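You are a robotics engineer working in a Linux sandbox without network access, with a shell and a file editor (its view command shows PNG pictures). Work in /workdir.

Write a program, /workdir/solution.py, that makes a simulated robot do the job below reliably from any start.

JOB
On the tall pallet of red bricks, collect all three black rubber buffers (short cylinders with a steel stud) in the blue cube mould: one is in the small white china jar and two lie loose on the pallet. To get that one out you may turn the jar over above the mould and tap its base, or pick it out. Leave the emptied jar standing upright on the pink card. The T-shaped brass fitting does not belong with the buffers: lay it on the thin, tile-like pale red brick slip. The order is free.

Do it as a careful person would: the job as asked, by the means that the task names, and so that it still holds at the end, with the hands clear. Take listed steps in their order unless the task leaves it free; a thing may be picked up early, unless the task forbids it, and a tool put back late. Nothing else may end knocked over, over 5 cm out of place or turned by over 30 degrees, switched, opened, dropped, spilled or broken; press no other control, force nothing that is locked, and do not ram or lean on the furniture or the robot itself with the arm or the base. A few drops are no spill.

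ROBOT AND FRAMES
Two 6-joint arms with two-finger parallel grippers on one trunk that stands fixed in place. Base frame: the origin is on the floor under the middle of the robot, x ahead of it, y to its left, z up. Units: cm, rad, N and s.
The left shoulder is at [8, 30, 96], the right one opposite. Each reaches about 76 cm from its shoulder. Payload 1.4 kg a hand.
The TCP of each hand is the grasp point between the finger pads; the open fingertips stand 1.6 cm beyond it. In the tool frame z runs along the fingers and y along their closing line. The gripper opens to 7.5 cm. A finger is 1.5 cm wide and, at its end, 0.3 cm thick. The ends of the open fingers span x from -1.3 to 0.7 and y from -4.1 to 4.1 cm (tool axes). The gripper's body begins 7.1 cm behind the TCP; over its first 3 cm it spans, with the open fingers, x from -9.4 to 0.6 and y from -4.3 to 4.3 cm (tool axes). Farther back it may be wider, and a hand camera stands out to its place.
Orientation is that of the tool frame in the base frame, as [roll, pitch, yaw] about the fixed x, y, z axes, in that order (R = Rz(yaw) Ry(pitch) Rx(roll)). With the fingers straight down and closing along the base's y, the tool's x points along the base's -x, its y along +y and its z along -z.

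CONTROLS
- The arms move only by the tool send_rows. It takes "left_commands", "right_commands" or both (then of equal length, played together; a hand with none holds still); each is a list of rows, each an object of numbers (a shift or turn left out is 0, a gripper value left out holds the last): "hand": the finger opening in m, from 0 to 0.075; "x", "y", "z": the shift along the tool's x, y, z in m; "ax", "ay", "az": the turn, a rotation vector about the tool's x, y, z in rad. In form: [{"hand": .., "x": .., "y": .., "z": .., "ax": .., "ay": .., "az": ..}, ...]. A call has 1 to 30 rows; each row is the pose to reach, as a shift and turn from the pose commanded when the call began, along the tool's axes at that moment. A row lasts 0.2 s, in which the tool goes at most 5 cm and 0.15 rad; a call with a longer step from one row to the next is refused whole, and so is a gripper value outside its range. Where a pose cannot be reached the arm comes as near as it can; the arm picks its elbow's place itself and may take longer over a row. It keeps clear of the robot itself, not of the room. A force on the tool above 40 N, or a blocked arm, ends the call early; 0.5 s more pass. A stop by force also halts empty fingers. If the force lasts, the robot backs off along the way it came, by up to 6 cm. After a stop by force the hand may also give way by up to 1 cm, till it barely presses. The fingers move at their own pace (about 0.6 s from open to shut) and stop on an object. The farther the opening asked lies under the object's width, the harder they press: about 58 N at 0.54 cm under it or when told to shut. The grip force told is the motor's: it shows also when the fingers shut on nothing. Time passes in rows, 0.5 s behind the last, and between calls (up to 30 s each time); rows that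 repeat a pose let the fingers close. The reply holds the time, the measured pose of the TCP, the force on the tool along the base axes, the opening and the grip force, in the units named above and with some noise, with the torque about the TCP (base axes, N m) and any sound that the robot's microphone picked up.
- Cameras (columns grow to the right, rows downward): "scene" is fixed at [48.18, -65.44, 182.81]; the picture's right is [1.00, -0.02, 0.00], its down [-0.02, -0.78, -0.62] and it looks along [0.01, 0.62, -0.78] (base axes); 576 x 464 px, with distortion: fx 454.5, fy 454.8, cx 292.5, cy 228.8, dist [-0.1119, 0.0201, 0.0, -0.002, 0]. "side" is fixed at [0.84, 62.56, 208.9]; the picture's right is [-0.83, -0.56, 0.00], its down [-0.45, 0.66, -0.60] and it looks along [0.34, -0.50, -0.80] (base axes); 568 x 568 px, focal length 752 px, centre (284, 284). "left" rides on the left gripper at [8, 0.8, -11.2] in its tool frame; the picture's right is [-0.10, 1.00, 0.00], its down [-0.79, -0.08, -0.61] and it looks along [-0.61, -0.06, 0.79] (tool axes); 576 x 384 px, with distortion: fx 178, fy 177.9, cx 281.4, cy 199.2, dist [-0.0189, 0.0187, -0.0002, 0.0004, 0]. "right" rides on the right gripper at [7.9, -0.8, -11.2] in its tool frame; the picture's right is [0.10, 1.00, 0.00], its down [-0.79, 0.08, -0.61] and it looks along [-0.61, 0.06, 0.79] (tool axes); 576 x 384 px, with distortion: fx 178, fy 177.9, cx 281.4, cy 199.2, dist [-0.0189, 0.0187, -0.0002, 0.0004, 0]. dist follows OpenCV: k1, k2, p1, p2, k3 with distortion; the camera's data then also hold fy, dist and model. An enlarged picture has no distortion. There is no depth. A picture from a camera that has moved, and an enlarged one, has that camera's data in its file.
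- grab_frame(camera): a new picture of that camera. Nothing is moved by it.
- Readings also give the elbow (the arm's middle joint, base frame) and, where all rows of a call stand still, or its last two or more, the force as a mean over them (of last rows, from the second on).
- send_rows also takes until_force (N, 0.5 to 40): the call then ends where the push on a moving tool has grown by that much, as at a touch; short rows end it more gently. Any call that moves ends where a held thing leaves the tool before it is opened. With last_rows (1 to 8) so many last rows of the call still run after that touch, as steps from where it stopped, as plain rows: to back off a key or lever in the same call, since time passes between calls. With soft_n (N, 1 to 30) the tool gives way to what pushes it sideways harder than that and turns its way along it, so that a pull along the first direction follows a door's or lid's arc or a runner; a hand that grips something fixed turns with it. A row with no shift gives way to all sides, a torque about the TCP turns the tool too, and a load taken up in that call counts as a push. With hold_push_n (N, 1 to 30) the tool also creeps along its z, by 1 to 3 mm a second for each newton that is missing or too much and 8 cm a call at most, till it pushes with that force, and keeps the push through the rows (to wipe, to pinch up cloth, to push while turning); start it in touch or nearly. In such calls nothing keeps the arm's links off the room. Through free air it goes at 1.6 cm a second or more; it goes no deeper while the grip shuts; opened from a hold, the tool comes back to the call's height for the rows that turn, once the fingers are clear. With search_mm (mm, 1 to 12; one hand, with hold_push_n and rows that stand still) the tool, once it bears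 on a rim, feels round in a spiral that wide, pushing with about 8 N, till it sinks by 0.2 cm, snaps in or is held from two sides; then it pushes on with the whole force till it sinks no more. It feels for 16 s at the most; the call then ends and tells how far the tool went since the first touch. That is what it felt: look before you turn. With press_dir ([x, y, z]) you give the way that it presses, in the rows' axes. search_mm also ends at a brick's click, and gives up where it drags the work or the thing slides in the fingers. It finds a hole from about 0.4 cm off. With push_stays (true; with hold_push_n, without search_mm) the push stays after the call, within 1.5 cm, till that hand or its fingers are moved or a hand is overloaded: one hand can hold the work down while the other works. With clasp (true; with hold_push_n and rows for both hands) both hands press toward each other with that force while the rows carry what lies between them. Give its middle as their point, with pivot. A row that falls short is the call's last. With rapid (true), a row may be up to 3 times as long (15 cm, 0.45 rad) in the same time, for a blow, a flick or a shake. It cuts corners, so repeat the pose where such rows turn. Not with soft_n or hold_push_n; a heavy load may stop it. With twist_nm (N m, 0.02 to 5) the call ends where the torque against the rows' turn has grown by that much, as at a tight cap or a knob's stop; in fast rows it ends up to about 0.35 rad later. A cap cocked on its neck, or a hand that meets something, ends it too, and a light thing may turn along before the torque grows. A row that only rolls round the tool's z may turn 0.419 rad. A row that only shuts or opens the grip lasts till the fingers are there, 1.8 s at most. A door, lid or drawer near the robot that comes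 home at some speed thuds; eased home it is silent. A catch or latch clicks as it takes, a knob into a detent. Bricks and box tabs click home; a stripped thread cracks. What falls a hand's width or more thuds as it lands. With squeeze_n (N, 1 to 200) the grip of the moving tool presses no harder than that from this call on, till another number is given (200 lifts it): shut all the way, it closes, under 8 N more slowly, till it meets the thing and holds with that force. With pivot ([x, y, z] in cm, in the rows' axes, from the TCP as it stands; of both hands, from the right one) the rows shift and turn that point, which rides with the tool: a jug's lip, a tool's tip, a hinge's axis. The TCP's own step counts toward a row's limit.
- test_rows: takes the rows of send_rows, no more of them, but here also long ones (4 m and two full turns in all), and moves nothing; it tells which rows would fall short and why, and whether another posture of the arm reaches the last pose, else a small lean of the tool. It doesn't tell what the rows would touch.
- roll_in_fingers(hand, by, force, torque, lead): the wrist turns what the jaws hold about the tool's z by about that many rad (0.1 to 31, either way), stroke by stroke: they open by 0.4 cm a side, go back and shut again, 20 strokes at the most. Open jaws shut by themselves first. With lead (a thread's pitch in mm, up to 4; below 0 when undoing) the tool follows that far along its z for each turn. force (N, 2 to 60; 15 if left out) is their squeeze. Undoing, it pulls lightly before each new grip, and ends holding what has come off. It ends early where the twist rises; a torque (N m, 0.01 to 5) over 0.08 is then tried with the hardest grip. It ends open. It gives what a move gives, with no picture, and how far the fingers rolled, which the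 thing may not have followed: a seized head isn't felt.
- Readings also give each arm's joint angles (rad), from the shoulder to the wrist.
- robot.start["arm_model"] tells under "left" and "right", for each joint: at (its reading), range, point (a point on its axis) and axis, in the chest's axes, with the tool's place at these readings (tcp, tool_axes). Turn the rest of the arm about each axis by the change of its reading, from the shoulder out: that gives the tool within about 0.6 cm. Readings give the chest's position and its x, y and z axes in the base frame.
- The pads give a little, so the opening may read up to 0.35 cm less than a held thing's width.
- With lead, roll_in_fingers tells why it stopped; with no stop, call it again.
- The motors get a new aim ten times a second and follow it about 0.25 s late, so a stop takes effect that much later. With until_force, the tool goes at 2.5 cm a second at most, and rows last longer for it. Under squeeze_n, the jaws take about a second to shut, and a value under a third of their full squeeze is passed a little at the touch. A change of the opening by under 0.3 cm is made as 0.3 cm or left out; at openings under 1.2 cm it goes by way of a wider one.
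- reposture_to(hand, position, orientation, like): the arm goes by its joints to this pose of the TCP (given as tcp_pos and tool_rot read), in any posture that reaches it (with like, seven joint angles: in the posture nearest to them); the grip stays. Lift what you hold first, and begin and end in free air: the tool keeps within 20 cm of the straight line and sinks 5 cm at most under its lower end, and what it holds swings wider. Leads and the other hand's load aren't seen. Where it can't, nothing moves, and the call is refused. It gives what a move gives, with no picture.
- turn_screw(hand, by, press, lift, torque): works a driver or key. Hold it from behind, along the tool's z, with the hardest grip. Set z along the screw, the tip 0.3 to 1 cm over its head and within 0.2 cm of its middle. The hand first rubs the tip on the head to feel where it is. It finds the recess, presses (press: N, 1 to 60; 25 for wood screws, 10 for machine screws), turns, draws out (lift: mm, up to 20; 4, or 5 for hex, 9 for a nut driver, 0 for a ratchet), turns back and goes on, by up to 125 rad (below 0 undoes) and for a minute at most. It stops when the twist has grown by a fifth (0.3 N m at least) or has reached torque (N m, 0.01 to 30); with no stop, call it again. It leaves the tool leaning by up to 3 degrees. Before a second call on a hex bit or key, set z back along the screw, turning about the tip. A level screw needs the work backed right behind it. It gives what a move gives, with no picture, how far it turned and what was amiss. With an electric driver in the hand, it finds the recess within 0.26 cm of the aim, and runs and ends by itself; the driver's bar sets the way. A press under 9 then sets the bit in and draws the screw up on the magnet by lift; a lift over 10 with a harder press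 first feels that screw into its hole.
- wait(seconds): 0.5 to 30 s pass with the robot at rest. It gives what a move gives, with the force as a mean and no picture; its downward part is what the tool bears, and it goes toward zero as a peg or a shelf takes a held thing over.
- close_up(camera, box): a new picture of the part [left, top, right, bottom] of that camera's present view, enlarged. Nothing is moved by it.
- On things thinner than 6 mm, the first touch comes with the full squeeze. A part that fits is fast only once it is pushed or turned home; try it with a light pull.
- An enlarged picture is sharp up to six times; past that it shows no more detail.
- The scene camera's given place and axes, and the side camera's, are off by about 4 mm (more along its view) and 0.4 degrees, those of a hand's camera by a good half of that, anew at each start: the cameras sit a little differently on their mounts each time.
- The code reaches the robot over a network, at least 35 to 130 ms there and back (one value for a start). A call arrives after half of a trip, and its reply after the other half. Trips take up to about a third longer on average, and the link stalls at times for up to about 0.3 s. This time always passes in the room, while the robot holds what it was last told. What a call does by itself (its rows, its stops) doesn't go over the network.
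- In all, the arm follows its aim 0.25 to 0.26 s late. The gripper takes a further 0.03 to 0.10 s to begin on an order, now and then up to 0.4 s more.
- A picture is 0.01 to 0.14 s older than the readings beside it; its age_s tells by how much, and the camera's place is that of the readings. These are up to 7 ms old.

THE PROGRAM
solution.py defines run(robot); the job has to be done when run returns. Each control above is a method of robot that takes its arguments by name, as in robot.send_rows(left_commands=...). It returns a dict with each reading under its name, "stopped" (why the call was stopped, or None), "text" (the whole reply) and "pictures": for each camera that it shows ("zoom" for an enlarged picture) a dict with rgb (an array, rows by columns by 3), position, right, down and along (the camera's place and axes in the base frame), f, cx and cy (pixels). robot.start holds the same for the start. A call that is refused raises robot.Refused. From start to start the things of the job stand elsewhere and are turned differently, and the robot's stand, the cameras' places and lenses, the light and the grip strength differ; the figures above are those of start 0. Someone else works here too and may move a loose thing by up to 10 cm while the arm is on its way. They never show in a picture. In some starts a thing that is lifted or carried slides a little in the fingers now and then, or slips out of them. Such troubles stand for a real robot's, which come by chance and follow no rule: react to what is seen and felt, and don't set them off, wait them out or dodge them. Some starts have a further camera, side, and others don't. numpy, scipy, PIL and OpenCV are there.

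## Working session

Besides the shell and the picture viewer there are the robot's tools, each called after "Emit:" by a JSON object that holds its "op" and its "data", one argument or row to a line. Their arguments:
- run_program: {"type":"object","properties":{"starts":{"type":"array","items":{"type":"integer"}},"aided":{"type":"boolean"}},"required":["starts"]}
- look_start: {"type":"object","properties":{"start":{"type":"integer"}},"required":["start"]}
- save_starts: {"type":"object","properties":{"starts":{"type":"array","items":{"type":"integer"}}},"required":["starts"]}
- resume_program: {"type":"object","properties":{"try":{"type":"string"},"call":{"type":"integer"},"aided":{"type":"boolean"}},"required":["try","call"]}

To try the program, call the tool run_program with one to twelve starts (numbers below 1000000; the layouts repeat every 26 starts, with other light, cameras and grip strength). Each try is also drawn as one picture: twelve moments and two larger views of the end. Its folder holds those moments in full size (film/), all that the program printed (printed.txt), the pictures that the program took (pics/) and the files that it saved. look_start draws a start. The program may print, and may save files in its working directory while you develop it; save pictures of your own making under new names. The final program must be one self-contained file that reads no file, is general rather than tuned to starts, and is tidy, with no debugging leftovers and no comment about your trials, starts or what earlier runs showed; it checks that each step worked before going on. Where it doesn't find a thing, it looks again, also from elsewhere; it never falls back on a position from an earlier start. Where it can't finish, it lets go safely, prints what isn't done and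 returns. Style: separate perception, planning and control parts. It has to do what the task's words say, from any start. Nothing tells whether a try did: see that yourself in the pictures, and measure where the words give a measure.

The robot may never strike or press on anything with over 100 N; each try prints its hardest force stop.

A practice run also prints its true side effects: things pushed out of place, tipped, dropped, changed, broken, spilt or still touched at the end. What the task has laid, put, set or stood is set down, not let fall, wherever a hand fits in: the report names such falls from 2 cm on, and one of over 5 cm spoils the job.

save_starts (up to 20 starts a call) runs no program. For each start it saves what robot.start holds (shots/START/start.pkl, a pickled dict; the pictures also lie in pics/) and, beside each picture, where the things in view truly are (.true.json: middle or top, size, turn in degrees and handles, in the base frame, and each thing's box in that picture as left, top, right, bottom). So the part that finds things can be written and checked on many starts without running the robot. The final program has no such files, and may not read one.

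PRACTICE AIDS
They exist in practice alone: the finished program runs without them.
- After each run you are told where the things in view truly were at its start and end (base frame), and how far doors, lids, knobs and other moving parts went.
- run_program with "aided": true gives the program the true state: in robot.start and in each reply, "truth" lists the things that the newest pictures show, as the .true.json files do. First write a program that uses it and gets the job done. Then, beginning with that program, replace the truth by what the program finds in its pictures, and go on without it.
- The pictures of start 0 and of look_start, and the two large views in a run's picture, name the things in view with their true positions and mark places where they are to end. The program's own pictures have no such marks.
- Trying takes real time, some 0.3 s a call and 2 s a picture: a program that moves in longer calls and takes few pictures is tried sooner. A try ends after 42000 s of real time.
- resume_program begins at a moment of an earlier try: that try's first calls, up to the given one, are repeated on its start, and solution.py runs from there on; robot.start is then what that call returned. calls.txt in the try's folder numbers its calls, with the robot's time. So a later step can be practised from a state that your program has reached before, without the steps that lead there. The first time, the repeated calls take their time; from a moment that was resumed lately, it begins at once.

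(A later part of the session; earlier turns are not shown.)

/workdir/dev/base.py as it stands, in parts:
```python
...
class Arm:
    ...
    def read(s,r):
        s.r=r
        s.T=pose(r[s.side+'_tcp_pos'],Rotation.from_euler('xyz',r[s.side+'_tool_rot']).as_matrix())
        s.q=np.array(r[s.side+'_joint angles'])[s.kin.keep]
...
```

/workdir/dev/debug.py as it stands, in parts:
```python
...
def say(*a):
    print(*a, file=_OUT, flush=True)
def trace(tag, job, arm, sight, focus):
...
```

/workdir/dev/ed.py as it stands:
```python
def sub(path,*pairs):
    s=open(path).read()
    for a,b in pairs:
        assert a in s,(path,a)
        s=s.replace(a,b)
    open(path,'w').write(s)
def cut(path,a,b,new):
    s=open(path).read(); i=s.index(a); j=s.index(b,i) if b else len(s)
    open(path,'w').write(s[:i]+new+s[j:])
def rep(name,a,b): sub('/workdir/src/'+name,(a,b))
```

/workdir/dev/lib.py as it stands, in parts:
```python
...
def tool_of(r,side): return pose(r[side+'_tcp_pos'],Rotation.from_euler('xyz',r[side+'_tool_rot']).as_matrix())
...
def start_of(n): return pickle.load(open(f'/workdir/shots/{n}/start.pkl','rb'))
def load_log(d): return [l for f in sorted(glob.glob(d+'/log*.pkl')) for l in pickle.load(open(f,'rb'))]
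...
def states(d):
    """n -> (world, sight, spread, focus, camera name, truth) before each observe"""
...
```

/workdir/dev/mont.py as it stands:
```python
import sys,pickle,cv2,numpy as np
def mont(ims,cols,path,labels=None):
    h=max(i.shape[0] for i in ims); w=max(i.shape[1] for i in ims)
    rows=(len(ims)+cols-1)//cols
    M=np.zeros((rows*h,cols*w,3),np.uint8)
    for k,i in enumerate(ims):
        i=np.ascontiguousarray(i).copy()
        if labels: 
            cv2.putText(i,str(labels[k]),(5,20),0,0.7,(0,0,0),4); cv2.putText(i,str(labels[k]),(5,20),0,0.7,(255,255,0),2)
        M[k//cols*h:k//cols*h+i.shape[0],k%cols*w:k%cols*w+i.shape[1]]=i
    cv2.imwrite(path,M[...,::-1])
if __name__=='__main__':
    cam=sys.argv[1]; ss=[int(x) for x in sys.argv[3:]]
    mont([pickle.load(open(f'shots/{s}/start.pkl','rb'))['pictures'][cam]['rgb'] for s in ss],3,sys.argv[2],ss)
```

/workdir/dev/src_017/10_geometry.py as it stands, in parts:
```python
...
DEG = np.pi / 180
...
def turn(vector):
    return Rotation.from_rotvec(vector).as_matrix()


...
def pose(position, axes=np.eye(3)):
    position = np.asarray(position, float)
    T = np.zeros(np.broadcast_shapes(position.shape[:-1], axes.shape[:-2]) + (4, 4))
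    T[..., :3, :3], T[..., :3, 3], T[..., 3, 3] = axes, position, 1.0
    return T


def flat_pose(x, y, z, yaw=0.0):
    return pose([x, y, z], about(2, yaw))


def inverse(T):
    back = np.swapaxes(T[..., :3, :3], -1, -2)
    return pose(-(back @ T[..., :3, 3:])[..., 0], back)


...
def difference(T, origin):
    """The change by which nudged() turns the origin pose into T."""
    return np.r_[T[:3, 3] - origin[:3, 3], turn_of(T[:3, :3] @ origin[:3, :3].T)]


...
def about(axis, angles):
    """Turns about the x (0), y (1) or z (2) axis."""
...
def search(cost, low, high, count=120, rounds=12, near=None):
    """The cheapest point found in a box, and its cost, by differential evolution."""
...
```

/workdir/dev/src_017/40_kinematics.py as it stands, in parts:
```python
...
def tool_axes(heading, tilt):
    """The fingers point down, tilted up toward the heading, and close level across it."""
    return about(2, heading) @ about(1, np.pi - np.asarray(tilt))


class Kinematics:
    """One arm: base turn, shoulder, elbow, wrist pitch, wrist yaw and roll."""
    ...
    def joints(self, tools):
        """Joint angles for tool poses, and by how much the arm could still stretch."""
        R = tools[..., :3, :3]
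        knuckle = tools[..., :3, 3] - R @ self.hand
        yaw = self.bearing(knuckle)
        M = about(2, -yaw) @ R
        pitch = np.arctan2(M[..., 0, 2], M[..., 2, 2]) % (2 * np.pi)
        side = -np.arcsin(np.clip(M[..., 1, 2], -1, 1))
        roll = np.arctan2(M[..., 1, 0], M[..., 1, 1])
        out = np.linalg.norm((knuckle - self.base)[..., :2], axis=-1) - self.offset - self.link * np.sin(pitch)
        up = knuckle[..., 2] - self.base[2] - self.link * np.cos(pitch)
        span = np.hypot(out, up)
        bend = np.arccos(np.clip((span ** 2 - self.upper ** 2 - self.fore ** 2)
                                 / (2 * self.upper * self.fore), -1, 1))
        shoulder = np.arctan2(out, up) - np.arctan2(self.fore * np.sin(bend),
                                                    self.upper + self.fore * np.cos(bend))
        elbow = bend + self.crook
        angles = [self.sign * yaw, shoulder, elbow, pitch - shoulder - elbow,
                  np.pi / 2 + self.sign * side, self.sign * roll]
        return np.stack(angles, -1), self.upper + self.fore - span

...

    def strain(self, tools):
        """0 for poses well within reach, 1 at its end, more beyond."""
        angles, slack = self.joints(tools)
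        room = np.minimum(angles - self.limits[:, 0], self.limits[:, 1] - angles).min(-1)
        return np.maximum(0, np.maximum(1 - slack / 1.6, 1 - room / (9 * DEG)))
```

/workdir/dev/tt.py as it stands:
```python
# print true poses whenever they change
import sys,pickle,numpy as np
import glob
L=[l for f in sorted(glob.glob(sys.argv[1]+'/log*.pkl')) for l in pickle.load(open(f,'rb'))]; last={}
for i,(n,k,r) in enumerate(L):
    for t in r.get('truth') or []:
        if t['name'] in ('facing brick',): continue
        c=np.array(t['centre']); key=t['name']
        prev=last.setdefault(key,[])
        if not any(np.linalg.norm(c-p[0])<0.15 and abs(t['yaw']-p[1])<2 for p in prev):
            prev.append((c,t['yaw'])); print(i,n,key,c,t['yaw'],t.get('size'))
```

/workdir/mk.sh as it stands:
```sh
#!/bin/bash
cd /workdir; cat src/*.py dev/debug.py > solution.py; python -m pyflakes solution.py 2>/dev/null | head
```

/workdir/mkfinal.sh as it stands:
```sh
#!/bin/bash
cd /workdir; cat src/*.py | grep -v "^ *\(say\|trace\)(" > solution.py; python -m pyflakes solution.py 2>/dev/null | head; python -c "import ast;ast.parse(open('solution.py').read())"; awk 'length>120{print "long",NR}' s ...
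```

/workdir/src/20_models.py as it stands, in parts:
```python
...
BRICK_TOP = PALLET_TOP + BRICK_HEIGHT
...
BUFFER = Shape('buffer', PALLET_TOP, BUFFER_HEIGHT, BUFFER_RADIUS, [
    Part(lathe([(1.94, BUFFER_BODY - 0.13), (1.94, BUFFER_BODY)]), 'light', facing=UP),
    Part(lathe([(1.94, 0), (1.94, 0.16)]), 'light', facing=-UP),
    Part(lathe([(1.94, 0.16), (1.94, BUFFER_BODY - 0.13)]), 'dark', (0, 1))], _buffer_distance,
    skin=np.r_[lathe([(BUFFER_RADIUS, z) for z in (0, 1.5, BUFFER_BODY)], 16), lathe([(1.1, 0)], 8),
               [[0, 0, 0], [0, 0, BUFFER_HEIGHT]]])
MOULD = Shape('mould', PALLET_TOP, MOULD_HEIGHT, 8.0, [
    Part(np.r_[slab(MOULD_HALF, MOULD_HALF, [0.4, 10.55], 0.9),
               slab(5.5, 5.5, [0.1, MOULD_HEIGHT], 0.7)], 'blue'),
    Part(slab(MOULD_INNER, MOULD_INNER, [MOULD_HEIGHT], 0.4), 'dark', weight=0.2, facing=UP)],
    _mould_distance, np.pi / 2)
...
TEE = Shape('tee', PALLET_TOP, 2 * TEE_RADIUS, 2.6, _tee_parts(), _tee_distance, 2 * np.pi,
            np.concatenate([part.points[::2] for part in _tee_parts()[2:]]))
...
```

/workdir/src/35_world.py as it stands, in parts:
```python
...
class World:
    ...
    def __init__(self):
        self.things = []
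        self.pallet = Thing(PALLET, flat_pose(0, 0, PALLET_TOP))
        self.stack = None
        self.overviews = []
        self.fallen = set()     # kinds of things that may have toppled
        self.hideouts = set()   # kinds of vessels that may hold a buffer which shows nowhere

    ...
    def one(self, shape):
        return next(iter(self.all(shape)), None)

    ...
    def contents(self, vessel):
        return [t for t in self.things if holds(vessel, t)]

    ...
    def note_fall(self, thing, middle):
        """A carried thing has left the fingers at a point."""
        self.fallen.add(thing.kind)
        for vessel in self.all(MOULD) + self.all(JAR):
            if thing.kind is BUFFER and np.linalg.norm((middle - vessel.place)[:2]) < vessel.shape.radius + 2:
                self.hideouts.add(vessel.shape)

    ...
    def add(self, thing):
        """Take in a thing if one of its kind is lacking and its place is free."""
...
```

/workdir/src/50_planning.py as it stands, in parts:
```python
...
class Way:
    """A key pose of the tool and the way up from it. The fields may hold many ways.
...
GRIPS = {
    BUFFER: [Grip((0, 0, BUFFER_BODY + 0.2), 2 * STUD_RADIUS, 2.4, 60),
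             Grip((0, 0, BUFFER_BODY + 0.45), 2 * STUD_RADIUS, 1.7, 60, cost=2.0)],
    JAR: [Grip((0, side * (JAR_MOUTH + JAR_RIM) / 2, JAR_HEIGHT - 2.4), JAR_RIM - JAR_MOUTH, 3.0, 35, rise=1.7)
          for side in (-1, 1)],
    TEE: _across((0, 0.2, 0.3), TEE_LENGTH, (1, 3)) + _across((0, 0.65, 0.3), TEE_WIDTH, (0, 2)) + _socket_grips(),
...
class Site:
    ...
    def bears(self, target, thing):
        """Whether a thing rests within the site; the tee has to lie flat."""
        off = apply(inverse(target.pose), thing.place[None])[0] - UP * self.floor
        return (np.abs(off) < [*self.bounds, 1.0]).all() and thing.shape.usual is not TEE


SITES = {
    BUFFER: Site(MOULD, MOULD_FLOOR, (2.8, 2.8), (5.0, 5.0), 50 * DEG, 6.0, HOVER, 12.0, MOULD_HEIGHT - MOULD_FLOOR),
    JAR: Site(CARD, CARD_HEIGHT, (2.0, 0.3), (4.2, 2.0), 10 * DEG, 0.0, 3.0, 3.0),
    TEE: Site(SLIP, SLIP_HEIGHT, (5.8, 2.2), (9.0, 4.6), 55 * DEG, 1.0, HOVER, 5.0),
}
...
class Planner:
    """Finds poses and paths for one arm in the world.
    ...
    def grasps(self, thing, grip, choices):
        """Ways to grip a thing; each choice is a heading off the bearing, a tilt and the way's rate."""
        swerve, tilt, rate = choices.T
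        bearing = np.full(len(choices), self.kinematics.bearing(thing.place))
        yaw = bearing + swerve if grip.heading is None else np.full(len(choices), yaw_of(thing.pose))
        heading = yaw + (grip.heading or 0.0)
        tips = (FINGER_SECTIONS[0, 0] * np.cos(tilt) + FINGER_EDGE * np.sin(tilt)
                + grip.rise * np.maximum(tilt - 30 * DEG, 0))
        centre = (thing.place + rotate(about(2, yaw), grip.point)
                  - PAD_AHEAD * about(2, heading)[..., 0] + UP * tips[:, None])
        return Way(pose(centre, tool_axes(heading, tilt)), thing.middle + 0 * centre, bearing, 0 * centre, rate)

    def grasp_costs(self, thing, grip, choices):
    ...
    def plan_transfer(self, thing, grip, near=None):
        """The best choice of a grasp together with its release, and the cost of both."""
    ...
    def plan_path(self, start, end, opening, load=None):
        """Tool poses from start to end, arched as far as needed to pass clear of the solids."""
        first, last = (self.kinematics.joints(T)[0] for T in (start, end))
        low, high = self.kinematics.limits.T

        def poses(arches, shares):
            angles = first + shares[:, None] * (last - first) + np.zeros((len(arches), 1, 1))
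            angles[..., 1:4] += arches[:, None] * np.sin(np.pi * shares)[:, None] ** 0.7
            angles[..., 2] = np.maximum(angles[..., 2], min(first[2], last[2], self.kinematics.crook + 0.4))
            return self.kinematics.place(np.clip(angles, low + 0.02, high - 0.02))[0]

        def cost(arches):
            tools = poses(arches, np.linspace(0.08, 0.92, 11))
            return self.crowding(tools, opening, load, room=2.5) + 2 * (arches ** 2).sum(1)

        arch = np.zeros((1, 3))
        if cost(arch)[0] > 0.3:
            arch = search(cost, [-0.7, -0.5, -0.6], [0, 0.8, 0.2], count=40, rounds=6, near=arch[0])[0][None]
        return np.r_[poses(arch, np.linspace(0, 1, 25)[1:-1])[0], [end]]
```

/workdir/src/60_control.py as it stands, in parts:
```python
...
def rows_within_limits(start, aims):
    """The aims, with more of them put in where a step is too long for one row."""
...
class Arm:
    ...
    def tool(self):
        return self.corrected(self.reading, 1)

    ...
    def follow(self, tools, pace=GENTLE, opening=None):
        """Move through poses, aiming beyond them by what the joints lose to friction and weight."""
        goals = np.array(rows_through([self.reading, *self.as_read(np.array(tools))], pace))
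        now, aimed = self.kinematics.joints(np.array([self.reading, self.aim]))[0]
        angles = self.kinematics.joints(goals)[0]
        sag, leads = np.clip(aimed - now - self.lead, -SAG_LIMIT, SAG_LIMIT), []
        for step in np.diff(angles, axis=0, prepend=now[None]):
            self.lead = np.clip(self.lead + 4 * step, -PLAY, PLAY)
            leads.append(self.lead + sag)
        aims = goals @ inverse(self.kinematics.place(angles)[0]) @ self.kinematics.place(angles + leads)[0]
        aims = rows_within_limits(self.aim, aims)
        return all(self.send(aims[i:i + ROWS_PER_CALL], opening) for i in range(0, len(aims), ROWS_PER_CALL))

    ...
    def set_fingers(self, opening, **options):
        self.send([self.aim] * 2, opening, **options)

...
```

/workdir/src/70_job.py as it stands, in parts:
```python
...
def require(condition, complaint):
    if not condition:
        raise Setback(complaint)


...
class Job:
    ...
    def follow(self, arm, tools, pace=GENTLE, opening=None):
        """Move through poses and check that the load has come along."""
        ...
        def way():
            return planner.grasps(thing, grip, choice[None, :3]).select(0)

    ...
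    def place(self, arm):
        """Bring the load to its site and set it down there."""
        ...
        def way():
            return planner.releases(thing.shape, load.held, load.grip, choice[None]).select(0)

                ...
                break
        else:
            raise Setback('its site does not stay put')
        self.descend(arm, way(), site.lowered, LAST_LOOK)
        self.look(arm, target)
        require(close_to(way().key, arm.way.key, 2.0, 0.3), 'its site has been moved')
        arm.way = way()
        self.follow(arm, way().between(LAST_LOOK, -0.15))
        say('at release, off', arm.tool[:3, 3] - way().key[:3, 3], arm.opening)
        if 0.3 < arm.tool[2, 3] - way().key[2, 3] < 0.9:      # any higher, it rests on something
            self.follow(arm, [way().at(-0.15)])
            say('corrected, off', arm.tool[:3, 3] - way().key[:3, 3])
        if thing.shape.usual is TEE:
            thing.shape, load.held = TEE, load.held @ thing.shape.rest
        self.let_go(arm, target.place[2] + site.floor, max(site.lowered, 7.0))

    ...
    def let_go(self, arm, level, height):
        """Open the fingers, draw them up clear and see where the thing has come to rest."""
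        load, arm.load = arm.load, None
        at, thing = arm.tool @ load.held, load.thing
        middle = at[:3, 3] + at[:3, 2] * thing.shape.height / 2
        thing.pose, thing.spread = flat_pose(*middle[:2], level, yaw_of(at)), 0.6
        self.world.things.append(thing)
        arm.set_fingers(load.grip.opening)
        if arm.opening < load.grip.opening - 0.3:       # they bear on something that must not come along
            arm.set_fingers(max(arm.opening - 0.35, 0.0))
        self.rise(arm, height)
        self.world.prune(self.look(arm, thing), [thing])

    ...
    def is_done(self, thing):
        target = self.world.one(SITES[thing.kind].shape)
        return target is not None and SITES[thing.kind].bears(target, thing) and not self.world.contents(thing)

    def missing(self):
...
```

```bash
cd /workdir && for s in 135 136; do grep -B14 -A2 "^SETBACK transfer the arm" runs/021_start$s/trace.txt | grep -v "miss \[" | cut -c1-330; echo; done; python dev/tt.py runs/021_start143 | grep -i tee | cut -c1-200
```

```text
release cost 1.1 [ 4.53  0.13 12.05  9.45  0.16  0.01  0.7   0.07]
   send 128 t=386.7 rows 7 l aim-read [ 0.38 -0.14  0.42 -0.34 -1.24 -0.09] F [4.5, -1.8, 0.9] w 4.59 52.7   
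held [-0.02 -0.21 -0.03  7.31 -6.87  6.75] 4.59
#37 look l tcp [ 65.3   6.3 110.2] err [ 1.  -0.2 -0.8  0.8  1.6  0.5] *sli:0.7/0.98 thi:0.4/0.86 [ 72.04   3.77 105.7 ]
   send 131 t=388.0 rows 7 l aim-read [ 2.32 -0.46 -0.88 -0.89  1.69  0.41] F [0.7, -1.0, 0.6] w 4.59 53.1 NOT ARRIVED  left hand out of reach, approached as far as the arm can: row 3 (row 3: the arm is stretched; short by 0.5 cm and 0.035 rad)
at release, off [-1.85  0.22  1.27] 4.59
   send 133 t=390.7 rows 2 l aim-read [-0.06  0.05 -0.72  0.55  0.87 -0.08] F [-1.5, -0.3, -0.2] w 5.99 0.0   
   send 134 t=391.5 rows 9 l aim-read [-3.37  1.24  5.94  0.    2.39  0.31] F [0.4, -0.3, 0.6] w 5.99 0.0 NOT ARRIVED  left hand out of reach, approached as far as the arm can: row 1 (row 1: the arm is stretched; short by 1.0 cm and 0.017 rad)
SETBACK place the arm was stopped on its way
   send 135 t=392.4 rows 17 l aim-read [-6.68  2.34 10.69  0.11  2.23  0.37] F [2.5, -1.4, -1.3] w 5.99 0.0 NOT ARRIVED  left hand out of reach, approached as far as the arm can: row 2 (row 2: the arm is stretched; short by 1.3 cm and 0.017 rad)
SETBACK transfer the arm was stopped on its way
   send 136 t=397.4 rows 19 l aim-read [-0.06 -0.02 -0.27  0.26  0.84 -0.28] F [1.3, -2.5, -0.4] w 5.99 0.1   

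release cost 1.8 [ 5.49  0.34 14.89 20.31 -2.41  0.    0.62  0.06]
   send 122 t=337.6 rows 7 l aim-read [ 0.39 -0.11  0.55 -0.63 -1.66 -0.19] F [-13.0, 7.2, -5.8] w 4.6 50.9   
held [-0.03  0.09 -0.02 -1.37 -4.18 -2.13] 4.6
#36 look l tcp [ 67.2   2.3 110.9] err [ 0.5 -0.5 -0.1  0.9  0.4  0.3] *sli:0.4/1.00 thi:0.1/1.00 [ 74.17  -0.27 105.7 ]
   send 125 t=339.7 rows 6 l aim-read [-0.02  0.17  0.21  0.    0.33  0.06] F [4.7, -2.8, 1.0] w 4.62 50.5   
at release, off [ 0.45 -0.38 -0.  ] 4.62
   send 126 t=341.3 rows 2 l aim-read [-0.1   0.27  0.51 -0.06  0.23  0.12] F [0.0, 0.5, 0.1] w 6.99 0.0   
   send 127 t=342.2 rows 12 l aim-read [-3.96  1.6   7.15  0.38  0.57  0.28] F [-1.9, 1.3, 0.0] w 6.99 0.1 NOT ARRIVED  left hand out of reach, approached as far as the arm can: row 2 (row 2: the arm is stretched; short by 1.8 cm and 0.0 rad)
SETBACK place the arm was stopped on its way
   send 128 t=345.4 rows 19 l aim-read [-2.89  1.06  6.17 -1.18 -1.56 -0.12] F [1.7, -0.1, -1.7] w 6.99 0.1 NOT ARRIVED  left hand out of reach, approached as far as the arm can: row 13 (row 13: the arm is stretched; short by 0.9 cm and 0.0 rad)
SETBACK transfer the arm was stopped on its way
   send 129 t=349.9 rows 19 l aim-read [ 0.17  0.04 -0.65  0.35  1.06  0.03] F [1.0, 1.3, 4.2] w 6.99 0.1   

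0 start brass tee [52.1 18.  95.5] 90.0 [4.7, 3.4, 2.1]
149 send_rows brass tee [57.9 18.3 95.5] 92.0 [4.7, 3.4, 2.1]
175 send_rows brass tee [57.9 18.1 95.5] 92.0 [4.7, 3.4, 2.1]
176 send_rows brass tee [ 57.8  18.3 104.4] 92.0 [4.7, 3.4, 2.1]
177 send_rows brass tee [ 65.1   2.1 113.4] 75.0 [4.7, 3.4, 2.1]
181 send_rows brass tee [ 67.3   1.1 111. ] 77.0 [4.7, 3.4, 2.1]
185 send_rows brass tee [ 68.6   0.8 109. ] 77.0 [4.7, 3.4, 2.1]
186 send_rows brass tee [ 69.2   0.6 108.5] 77.0 [4.7, 3.4, 2.1]
```

```bash
cd /workdir && grep -H "^LOST" runs/0{08,09,10,11,17,20,21}_*/trace.txt 2>/dev/null | cut -c6-120; ls -d runs/0{08,09,10,11,16,17,20,21}_* | wc -l; cat > dev/r1.py <<'EOF'
exec(open('/workdir/dev/lib.py').read())
import re
for d in sys.argv[1:]:
    L=load_log('/workdir/runs/'+d); st=L[0][2]
    K={s:Kinematics(st['arm_model'][s],np.array(st['chest position'])) for s in ('left','right')}
    aim={s:tool_of(st,s) for s in K}; best=9
    for i,(n,k,r) in enumerate(L):
        if n!='send_rows': continue
        s='left' if 'left_commands' in k else 'right'
        T=np.array([aim[s]@pose([100*w[a] for a in 'xyz'],turn([w['ax'],w['ay'],w['az']])) for w in k[s+'_commands']])
        sl=K[s].joints(T)[1]; m=re.search(r'row (\d+): the arm is stretched; short by ([\d.]+)',r['text'])
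        if m: j=int(m[1]); print(d,i,'row',j,'short',m[2],'slack',sl[max(0,j-3):j+2],'read',K[s].joints(tool_of(r,s))[1].round(2),r[s+'_joint angles'])
        else: best=min(best,sl.min())
        aim[s]=tool_of(r,s) if (r['stopped'] or 'out of reach' in r['text']) else T[-1]
    print(d,'least slack played',best,K['left'].limits[2],K['left'].crook)
EOF
python dev/r1.py 021_start135 021_start136 017_start111 021_start142 021_start139; grep "\*tee" runs/021_start143/trace.txt | cut -c1-30
```

```text
009_start20/trace.txt:LOST tee [ 42.35  15.68 104.58] 0.12
011_start15/trace.txt:LOST tee [ 51.84  15.24 100.98] 0.0
011_start22/trace.txt:LOST tee [ 56.41  22.09 100.33] 0.0
021_start143/trace.txt:LOST tee [ 51.71  18.6  104.76] 0.0
021_start146/trace.txt:LOST tee [ 62.62 -25.31 114.94] 0.0
56
021_start135 166 row 3 short 0.5 slack [ 0.93  0.08 -1.07 -1.75 -1.76] read 0.15 [0.436, 0.874, 0.0, 0.382, 0.775, 1.82, 0.093]
021_start135 169 row 1 short 1.0 slack [-0.43 -1.02 -1.72] read 0.03 [0.436, 0.922, 0.0, 0.269, 0.827, 1.82, 0.098]
021_start135 170 row 2 short 1.3 slack [-0.46 -0.99 -1.58 -1.73] read 0.04 [0.433, 0.923, 0.0, 0.272, 0.834, 1.815, 0.101]
021_start135 least slack played 0.14776374968933226 [0.03 3.05] 0.2402863778764467
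021_start136 161 row 2 short 1.8 slack [-0.19 -0.47 -0.44 -0.41] read 0.03 [0.489, 1.052, 0.0, 0.29, 0.555, 1.888, 0.101]
021_start136 162 row 13 short 0.9 slack [-0.21 -0.3  -0.4  -0.51 -0.62] read 0.03 [0.496, 0.899, 0.0, 0.264, 0.752, 1.899, 0.099]
021_start136 least slack played -0.08246575469956241 [0.03 3.05] 0.24008758387941168
017_start111 162 row 4 short 0.7 slack [ 0.74  0.14 -0.56 -0.85 -0.93] read 0.02 [0.433, 0.953, 0.0, 0.295, 0.635, 1.627, 0.335]
017_start111 least slack played -0.08410749126353778 [0.03 3.05] 0.24024586741406004
021_start142 least slack played 0.94791414549519 [0.03 3.05] 0.24036400191106616
021_start139 least slack played 0.6514817754997537 [0.03 3.05] 0.24038431004528946
#31 look l tcp [ 51.9  18.9 10
#32 look l tcp [51.9 18.6 99.7
#33 look l tcp [51.9 18.6 96.2
#39 look l tcp [ 56.8  19.4 10
#40 look l tcp [56.6 18.9 99.5
#41 look l tcp [56.9 18.8 96.2
#44 look l tcp [ 63.4   3.6 11
```

```bash
cd /workdir && cat > /tmp/a.py <<'EOF'
import glob,re,collections,numpy as np
C=collections.Counter()
for d in sorted(sum([glob.glob('/workdir/runs/%s_*/trace.txt'%r) for r in '008 009 010 011 017 020 021'.split()],[])):
    cur=None;out=[];w=None
    for l in open(d):
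        if l.startswith('choose'): cur=l.split()[1]; k=0
        if l.startswith('gripped'):
            w=float(l.split()[1])
            if cur=='tee': C[round(w*2)/2]+=1
        if l.startswith('held [') :
            v=np.array(l[l.index('[')+1:l.index(']')].split(),float); k+=1
            if np.linalg.norm(v[:3])>(0.8 if k==1 else 0.45): out.append('%s%d %s'%(cur,k,v[:3]))
        if l.startswith('LOST'): out.append('LOST w=%.1f'%w)
    if out: print(d.split('/')[-2],' | '.join(out)[:200])
print(C)
EOF
python /tmp/a.py; python dev/tt.py runs/021_start146 | grep -i tee | cut -c1-200;  grep -B8 -A1 "^LOST" runs/011_start15/trace.txt | grep "send\|grip" | cut -c1-400; python - <<'EOF'
exec(open('/workdir/dev/lib.py').read())
for d in ('021_start143','021_start146'):
    for n,k,r in load_log('/workdir/runs/'+d):
        if n=='send_rows' and r['stopped']: print([l for l in r['text'].split('\n') if not l.startswith(('left_','right_','chest','truth'))])
EOF
```

```text
008_start0 jar1 [0.08 0.91 0.38] | jar2 [-0.16 -0.39 -0.68] | tee2 [-0.25 -0.06  0.44]
008_start16 jar1 [ 0.63 -0.96 -0.61] | tee1 [-0.55  0.05  1.08]
008_start3 jar1 [ 0.21 -0.91 -0.69]
009_start1 tee1 [-0.38 -0.05  0.74]
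009_start18 tee1 [-0.6  -0.09  1.12] | tee2 [-0.48  0.07  0.85]
009_start20 jar1 [ 0.44 -0.58 -0.61] | LOST w=4.6
009_start21 jar1 [ 0.48 -0.9  -0.52] | tee1 [-0.8  -0.08  1.12] | tee3 [ 0.07 -0.43 -0.17]
009_start24 tee2 [-0.44 -0.02  0.63] | jar1 [ 0.4  -0.12 -0.74]
009_start9 jar1 [ 0.44 -0.84 -0.77] | tee1 [-1.17 -0.    1.65] | tee2 [-0.36  0.12  0.53]
010_start18 jar1 [-0.23  0.78 -0.36] | tee1 [-0.7  -0.02  1.25]
010_start2 jar1 [-0.06 -0.86 -0.43] | tee1 [-0.97  0.03  1.4 ] | tee2 [-0.54 -0.44  0.76]
010_start20 jar1 [ 0.53 -0.58 -0.69] | tee1 [-0.83 -0.24  1.4 ] | tee2 [ 0.64  0.52 -0.51]
010_start24 jar1 [ 0.35 -0.76 -0.19] | tee2 [-0.29 -0.11  0.7 ]
010_start6 tee1 [-0.73  0.03  1.06] | tee2 [-0.25  0.06  0.39]
011_start10 jar1 [-0.2  -0.87 -0.34] | tee1 [-0.41 -0.43  1.01] | tee2 [ 0.39 -0.05 -0.39] | tee3 [-0.67  0.12  0.65] | tee4 [-0.84  0.11  1.31]
011_start11 tee1 [-0.81  0.03  1.3 ]
011_start13 jar1 [-0.57 -1.09 -0.31] | tee1 [-0.91 -0.09  1.29] | tee2 [-0.42 -0.1   0.69]
011_start14 tee1 [-0.89  0.26  1.35] | tee2 [-0.3   0.08  0.4 ]
011_start15 jar1 [ 0.23 -0.72 -0.53] | LOST w=4.6 | tee1 [-0.82 -0.14  1.29] | tee2 [-0.45  0.12  0.62]
011_start17 jar1 [ 0.59 -0.76 -0.62] | tee1 [-0.83  0.13  1.45] | tee2 [-0.36  0.25  0.66]
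011_start19 jar1 [ 0.68 -0.81 -0.68] | tee1 [-0.52 -0.15  1.15] | tee2 [-0.4   0.14  0.64]
011_start22 jar1 [-0.37  0.68 -0.4 ] | LOST w=3.3 | tee1 [-0.52 -0.5   0.74] | tee2 [-0.31 -0.21  0.52]
011_start23 jar1 [ 0.41 -0.71 -0.64]
011_start25 tee1 [-0.83  0.02  1.39]
011_start5 jar1 [-0.45 -1.16 -0.28] | tee1 [-0.98 -0.19  1.37] | tee2 [-0.3   0.14  0.54]
011_start8 jar1 [ 0.48 -0.84 -0.81] | tee1 [-0.56 -0.09  0.87] | tee2 [-0.34  0.15  0.63]
017_start104 jar1 [ 0.11  0.65 -0.56] | buffer1 [0.95 0.01 0.73]
017_start105 jar1 [ 0.12 -0.89 -0.68]
017_start107 jar1 [ 0.81 -0.82 -0.76]
017_start108 jar1 [ 1.04  0.53 -0.67]
020_start100 jar1 [ 0.31 -0.78 -0.78]
020_start107 jar1 [ 0.29 -0.68 -0.58]
020_start111 jar1 [ 0.44 -0.68 -0.68]
020_start20 jar1 [ 0.71 -0.48 -0.42]
020_start22 jar1 [ 0.42 -0.82 -0.72]
021_start100 jar1 [ 0.24 -0.68 -0.66]
021_start135 jar1 [ 0.18 -0.77 -0.79]
021_start136 jar1 [ 0.4   0.44 -0.66]
021_start138 jar1 [ 0.42 -0.68 -0.71]
021_start139 tee2 [-0.06  0.64  0.  ]
021_start140 jar1 [ 0.54 -0.63 -0.83]
021_start142 jar1 [ 0.55 -0.89 -0.81]
021_start143 jar1 [ 0.22 -0.68 -0.65] | LOST w=4.6
021_start144 jar1 [ 0.13  0.71 -0.6 ]
021_start145 jar1 [ 0.28 -0.7  -0.54]
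021_start146 jar1 [ 0.33  0.61 -0.64] | LOST w=4.6
Counter({4.5: 34, 3.5: 18, 2.0: 2})
0 start brass tee [54.7 -0.8 95.5] -93.0 [4.7, 3.4, 2.1]
147 send_rows brass tee [ 54.7  -0.6 104.5] -93.0 [4.7, 3.4, 2.1]
148 send_rows brass tee [ 63.4 -24.9 113.3] -87.0 [4.7, 3.4, 2.1]
152 send_rows brass tee [ 62.6 -25.  113.5] -93.0 [4.7, 3.4, 2.1]
156 send_rows brass tee [ 63.2 -25.6 108.5] -87.0 [4.7, 3.4, 2.1]
   send 103 t=306.3 rows 5 l aim-read [ 0.09 -0.11 -0.31 -0.1   0.62 -0.12] F [-3.0, 1.3, -0.5] w 7.03 0.1   
at grip, off [-0.15  0.21  0.  ]
   send 106 t=308.2 rows 2 l aim-read [ 0.05 -0.08 -0.21 -0.05  0.33 -0.03] F [-3.3, 1.9, -0.3] w 4.61 41.6   
gripped 4.61
   send 107 t=311.3 rows 12 l aim-read [-0.24  0.    4.35 -2.12 -6.67 -0.08] F [0.0, 0.6, -0.1] w 0.0 0.0 NOT ARRIVED stopped in row 7 (left hand): the held thing left the tool; the commanded pose is now the measured one stopped in row 7 (left hand): the held thing left the tool; the commanded pose is now the measured one
['clock: 325.5', "left joints allow a turn about the tool's z of: [2.269, -1.92]", 'stopped in row 12 (left hand): the held thing left the tool; the commanded pose is now the measured one']
['clock: 352.1', "right joints allow a turn about the tool's z of: [2.094, -2.094]", 'stopped in row 3 (right hand): the held thing left the tool; the commanded pose is now the measured one']
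```

```bash
cd /workdir && for s in 142 145 140; do grep -B1 "gripped [34]" runs/021_start$s/trace.txt | cut -c1-140; done; cat > solution.py <<'EOF'
import numpy as np
from scipy.spatial.transform import Rotation
def run(robot):
    side='left'; R=Rotation.from_euler('xyz',robot.start[side+'_tool_rot']).as_matrix(); up=R.T@[0,0,1]
    def rows(hs,tw): return [dict(zip(('x','y','z','ay','az'),map(float,[*(up*h/100),t,t]))) for h,t in zip(hs,tw)]
    r=robot.send_rows(left_commands=rows(np.arange(1,7),np.zeros(6)))
    for i in range(25):
        a=np.arange(1,31)*2*np.pi/15
        r=robot.send_rows(left_commands=rows(3*np.sin(a),0.15*np.sin(a)))
        if r['stopped']: print(i,r['stopped']); break
    print('end',i,r['clock'],r['left_gripper_width'])
EOF
```

```text
   send 125 t=319.7 rows 2 l aim-read [-0.03 -0.17 -0.64  0.19  0.66 -0.4 ] F [-1.5, 0.7, 0.3] w 4.6 59.3   
gripped 4.6
   send 116 t=313.9 rows 2 l aim-read [-0.07  0.11 -0.76  0.36  0.78 -0.17] F [-2.1, 0.1, 1.1] w 4.6 54.6   
gripped 4.6
   send 118 t=321.2 rows 2 l aim-read [-0.05  0.13 -0.53 -0.04  0.46 -0.34] F [-1.1, 0.2, 1.0] w 4.6 49.3   
gripped 4.6
```

```bash
cd /workdir && sed -n '124,127p' runs/021_start142/calls.txt | cut -c1-150; sed -n '115,117p' runs/021_start145/calls.txt | cut -c1-150
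```

```text
124 317.9 s close_up
125 319.7 s send_rows
126 322.7 s send_rows
127 329.5 s send_rows
115 312.1 s close_up
116 313.9 s send_rows
117 316.9 s send_rows
```

Emit:
{"op": "resume_program", "data": {
  "try": "021_start142",
  "call": 125,
  "aided": true
}}

```text
start 142: the program ran to its end; ended at 487 s after 26 calls; force stops 0; side effects: brass tee is still touched; picture: runs/022_start142/film.png
truly, at the start (base frame, cm): rubber buffer middle [51.9, -9.8, 97.7], turned 84.0 degrees; empty cube mould middle [52.9, 5.1, 99.9], turned 84.0 degrees; rubber buffer middle [54.7, 27.1, 96.9], turned 84.0 degrees; rubber buffer middle [62.6, 23.7, 96.9], turned 84.0 degrees; sugar bowl middle [51.9, -9.8, 97.7], turned 84.0 degrees; index card middle [50.5, -22.8, 94.6], turned 84.0 degrees; brass tee middle [54.2, 18.1, 95.5], turned 84.0 degrees; brick slip middle [72.7, -3.5, 106.6], turned 146.0 degrees; facing brick middle [69.0, -34.0, 100.1], turned 174.0 degrees; facing brick middle [68.0, -40.4, 100.1], turned 174.0 degrees; facing brick middle [69.4, -27.3, 100.0], turned 174.0 degrees; facing brick middle [70.0, -20.8, 100.1], turned 174.0 degrees; facing brick middle [67.6, -47.1, 100.1], turned 174.0 degrees; facing brick middle [66.8, -53.6, 100.1], turned 174.0 degrees; facing brick middle [71.0, -14.2, 100.1], turned 174.0 degrees
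truly, at the end (base frame, cm): rubber buffer middle [56.2, 7.4, 97.7], turned 90.0 degrees; empty cube mould middle [52.9, 5.1, 99.9], turned 84.0 degrees; rubber buffer middle [55.2, 2.7, 97.7], turned 80.0 degrees; rubber buffer middle [50.4, 3.7, 97.7], turned 74.0 degrees; sugar bowl middle [50.3, -22.9, 98.0], turned 68.0 degrees; index card middle [50.5, -22.8, 94.6], turned 84.0 degrees; brass tee middle [53.8, 17.9, 100.7], turned 83.0 degrees; brick slip middle [72.7, -3.5, 106.6], turned 146.0 degrees; facing brick middle [73.9, 12.0, 100.0], turned 174.0 degrees; facing brick middle [72.8, 5.5, 100.0], turned 174.0 degrees; facing brick middle [72.5, -1.1, 100.1], turned 174.0 degrees; facing brick middle [71.5, -7.7, 100.1], turned 174.0 degrees; facing brick middle [71.0, -14.2, 100.1], turned 174.0 degrees; facing brick middle [68.0, -40.4, 100.1], turned 174.0 degrees; facing brick middle [69.0, -34.0, 100.1], turned 174.0 degrees; facing brick middle [67.6, -47.1, 100.1], turned 174.0 degrees
end 24 486.8 4.6
```

```bash
cd /workdir && ./mkfinal.sh >/dev/null; cat > /tmp/a.py <<'EOF'
exec(open('/workdir/dev/lib.py').read())
S=states('021_start143'); ims=[]
for n in (31,32,39,40):
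    W,s,sp,f=S[n](); ims.append(s.views[-1].rgb[::-1,::-1,::-1])
cv2.imwrite('/workdir/v/a.png',np.vstack([np.hstack(ims[:2]),np.hstack(ims[2:])]))
for n,k,r in load_log('/workdir/runs/021_start143')[::-1]:
    if isinstance(r,dict) and r.get('truth'):
        t=[t for t in r['truth'] if 'tee' in t['name']]
        if t: print(t); break
print([t for t in load_log('/workdir/runs/021_start143')[0][2]['truth'] if 'tee' in t['name']])
EOF
python /tmp/a.py
```

```text
[{'name': 'brass tee', 'centre': [69.2, 0.6, 108.5], 'size': [4.7, 3.4, 2.1], 'yaw': 77.0, 'tilt': 180, 'foot_top_z': [107.5, 109.5]}]
[{'name': 'brass tee', 'centre': [52.1, 18.0, 95.5], 'size': [4.7, 3.4, 2.1], 'yaw': 90.0, 'tilt': 0, 'foot_top_z': [94.5, 96.6]}]
```

View /workdir/v/a.png

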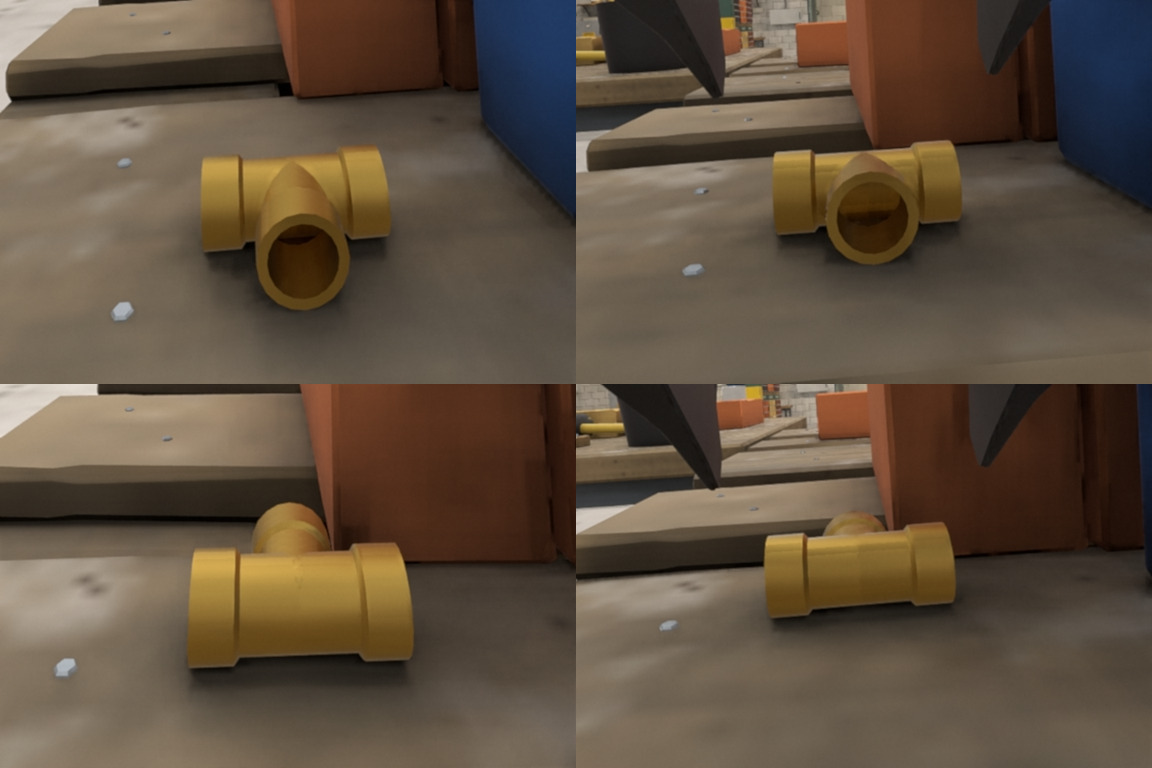

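```bash
cd /workdir && cat > /tmp/e4.py <<'EOF'
exec(open('/workdir/dev/ed.py').read())
rep('35_world.py','''        self.hideouts = set()''','''        self.dropped = set()    # those that have not been set down since
        self.hideouts = set()''')
rep('35_world.py','''        self.fallen.add(thing.kind)
''','''        self.fallen.add(thing.kind)
        self.dropped.add(thing.kind)
''')
rep('70_job.py','''        self.world.things.append(thing)
        arm.set_fingers(load.grip.opening)
''','''        self.world.things.append(thing)
        self.world.dropped.discard(thing.kind)
        arm.set_fingers(load.grip.opening)
''')
rep('70_job.py','''        target = self.world.one(SITES[thing.kind].shape)
        return target is not None and SITES[thing.kind].bears(target, thing) and not self.world.contents(thing)
''','''        """Whether a thing is on its site. The jar and the tee do not count if they have fallen there."""
        site = SITES[thing.kind]
        target = self.world.one(site.shape)
        return (target is not None and site.bears(target, thing) and not self.world.contents(thing)
                and thing.kind not in self.world.dropped - {BUFFER})
''')
rep('40_kinematics.py','''        """Joint angles for tool poses, and by how much the arm could still stretch."""''','''        """Joint angles for tool poses, with the elbow never quite straight, and how much stretch is left."""''')
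rep('40_kinematics.py','''/ (2 * self.upper * self.fore), -1, 1))''','''/ (2 * self.upper * self.fore), -1, 0.988))''')
rep('40_kinematics.py','''    def strain(self, tools):''','''    def nearest(self, angles):
        """Tool poses for joint angles, as far as the joints' ranges allow."""
        return self.place(np.clip(angles, self.limits[:, 0] + 0.02, self.limits[:, 1] - 0.02))[0]

    def strain(self, tools):''')
rep('50_planning.py','''        low, high = self.kinematics.limits.T
''','')
rep('50_planning.py',"self.kinematics.place(np.clip(angles, low + 0.02, high - 0.02))[0]","self.kinematics.nearest(angles)")
rep('60_control.py','''        aims = goals @ inverse(self.kinematics.place(angles)[0]) @ self.kinematics.place(angles + leads)[0]
        aims = rows_within_limits(self.aim, aims)
''','''        aims = rows_within_limits(self.aim, self.kinematics.nearest(angles + leads))
''')
rep('70_job.py','''        say('at release, off', arm.tool[:3, 3] - way().key[:3, 3], arm.opening)
''','''        say('at release, off', arm.tool[:3, 3] - way().key[:3, 3], arm.opening)
        require(np.linalg.norm((arm.tool - way().key)[:2, 3]) < 2.0 or site.shape is MOULD, 'it is off its site')
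''')
EOF
python /tmp/e4.py; cat > dev/q5.py <<'EOF'
exec(open('/workdir/dev/lib.py').read())
st=start_of(0); K=Kinematics(st['arm_model']['left'],np.array(st['chest position']))
T=pose([55,10,105],tool_axes(-.2,.9)@about(2,.3)); print(difference(K.nearest(K.joints(T)[0]),T))
for d in sys.argv[1:]:
    S=states(d); W,s,sp,f=S[max(S)](); st=load_log('/workdir/runs/'+d)[0][2]; t=W.one(TEE); out=[]
    for dy in (0,30,60):
        t.pose=t.pose@flat_pose(0,0,0,30*DEG*(dy>0)); best=[]
        for side in ('left','right'):
            P=Planner(Kinematics(st['arm_model'][side],np.array(st['chest position'])),lambda T:T,W)
            best+=[(P.plan_transfer(t,g)[1],side[0],i) for i,g in enumerate(GRIPS[TEE])]
        out.append('%.1f %s%d'%min(best))
    print(d,t.place,out)
EOF
python dev/q5.py 021_start136 021_start146 020_start102 021_start140 021_start142 021_start141
```

```text
[-0.  0.  0.  0.  0.  0.]
021_start136 [ 71.68   0.27 107.5 ] ['2106.8 l8', '2039.1 l8', '2046.9 r8']
021_start146 [ 62.66 -23.99 107.5 ] ['4.3 r5', '0.9 r5', '0.8 r5']
020_start102 [ 71.85   8.57 107.5 ] ['2280.9 l10', '143.4 l8', '24.2 l8']
021_start140 [ 68.19   1.36 107.5 ] ['2049.6 r0', '162.6 l12', '38.7 l13']
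021_start142 [ 69.39  -1.63 107.5 ] ['13.1 l10', '56.4 r10', '10.7 r10']
021_start141 [ 68.03  -2.66 107.5 ] ['5.4 r1', '74.9 l8', '17.5 r8']
```

```bash
cd /workdir && cat > /tmp/e5.py <<'EOF'
exec(open('/workdir/dev/ed.py').read())
rep('50_planning.py','''        return Way(pose(centre, tool_axes(heading, tilt)), thing.middle + 0 * centre, bearing, 0 * centre, rate)
''','''        retreat = 1.0 if thing.place[2] > BRICK_TOP - 1 else 0.0    # up there the arm cannot reach straight above it
        return Way(pose(centre, tool_axes(heading, tilt)), thing.middle + 0 * centre, bearing,
                   -retreat * about(2, bearing)[..., 0], rate)
''')
rep('50_planning.py','[0, 72]','[0, 80]')
EOF
python /tmp/e5.py; python dev/q5.py 021_start136 021_start146 020_start102 021_start140 021_start142 021_start141
```

```text
[-0.  0.  0.  0.  0.  0.]
021_start136 [ 71.68   0.27 107.5 ] ['66.5 r10', '13.1 l8', '7.2 r8']
021_start146 [ 62.66 -23.99 107.5 ] ['3.5 r5', '1.2 r5', '1.0 r5']
020_start102 [ 71.85   8.57 107.5 ] ['58.9 l10', '146.8 l9', '23.3 l8']
021_start140 [ 68.19   1.36 107.5 ] ['3.1 r0', '152.2 r0', '35.8 l12']
021_start142 [ 69.39  -1.63 107.5 ] ['11.7 l10', '49.3 r10', '8.6 r10']
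021_start141 [ 68.03  -2.66 107.5 ] ['4.0 r1', '75.5 l8', '14.6 r8']
```

```bash
cd /workdir && ./mk.sh && cat > dev/sab2.py <<'EOF'

# ---- development only: only the tee, and let it fall on the slip once ----
_SAB = [1]
_undone = Job.undone
Job.undone = lambda self: [t for t in _undone(self) if t.kind is TEE]
_descend = Job.descend
def descend(self, arm, way, start, end):
    if arm.load and _SAB:
        _SAB.pop(); arm.set_fingers(arm.load.grip.opening); arm.set_fingers(0.0)
        self.follow(arm, [arm.tool])
    _descend(self, arm, way, start, end)
Job.descend = descend
EOF
cat dev/sab2.py >> solution.py
```

```text
(no output)
```

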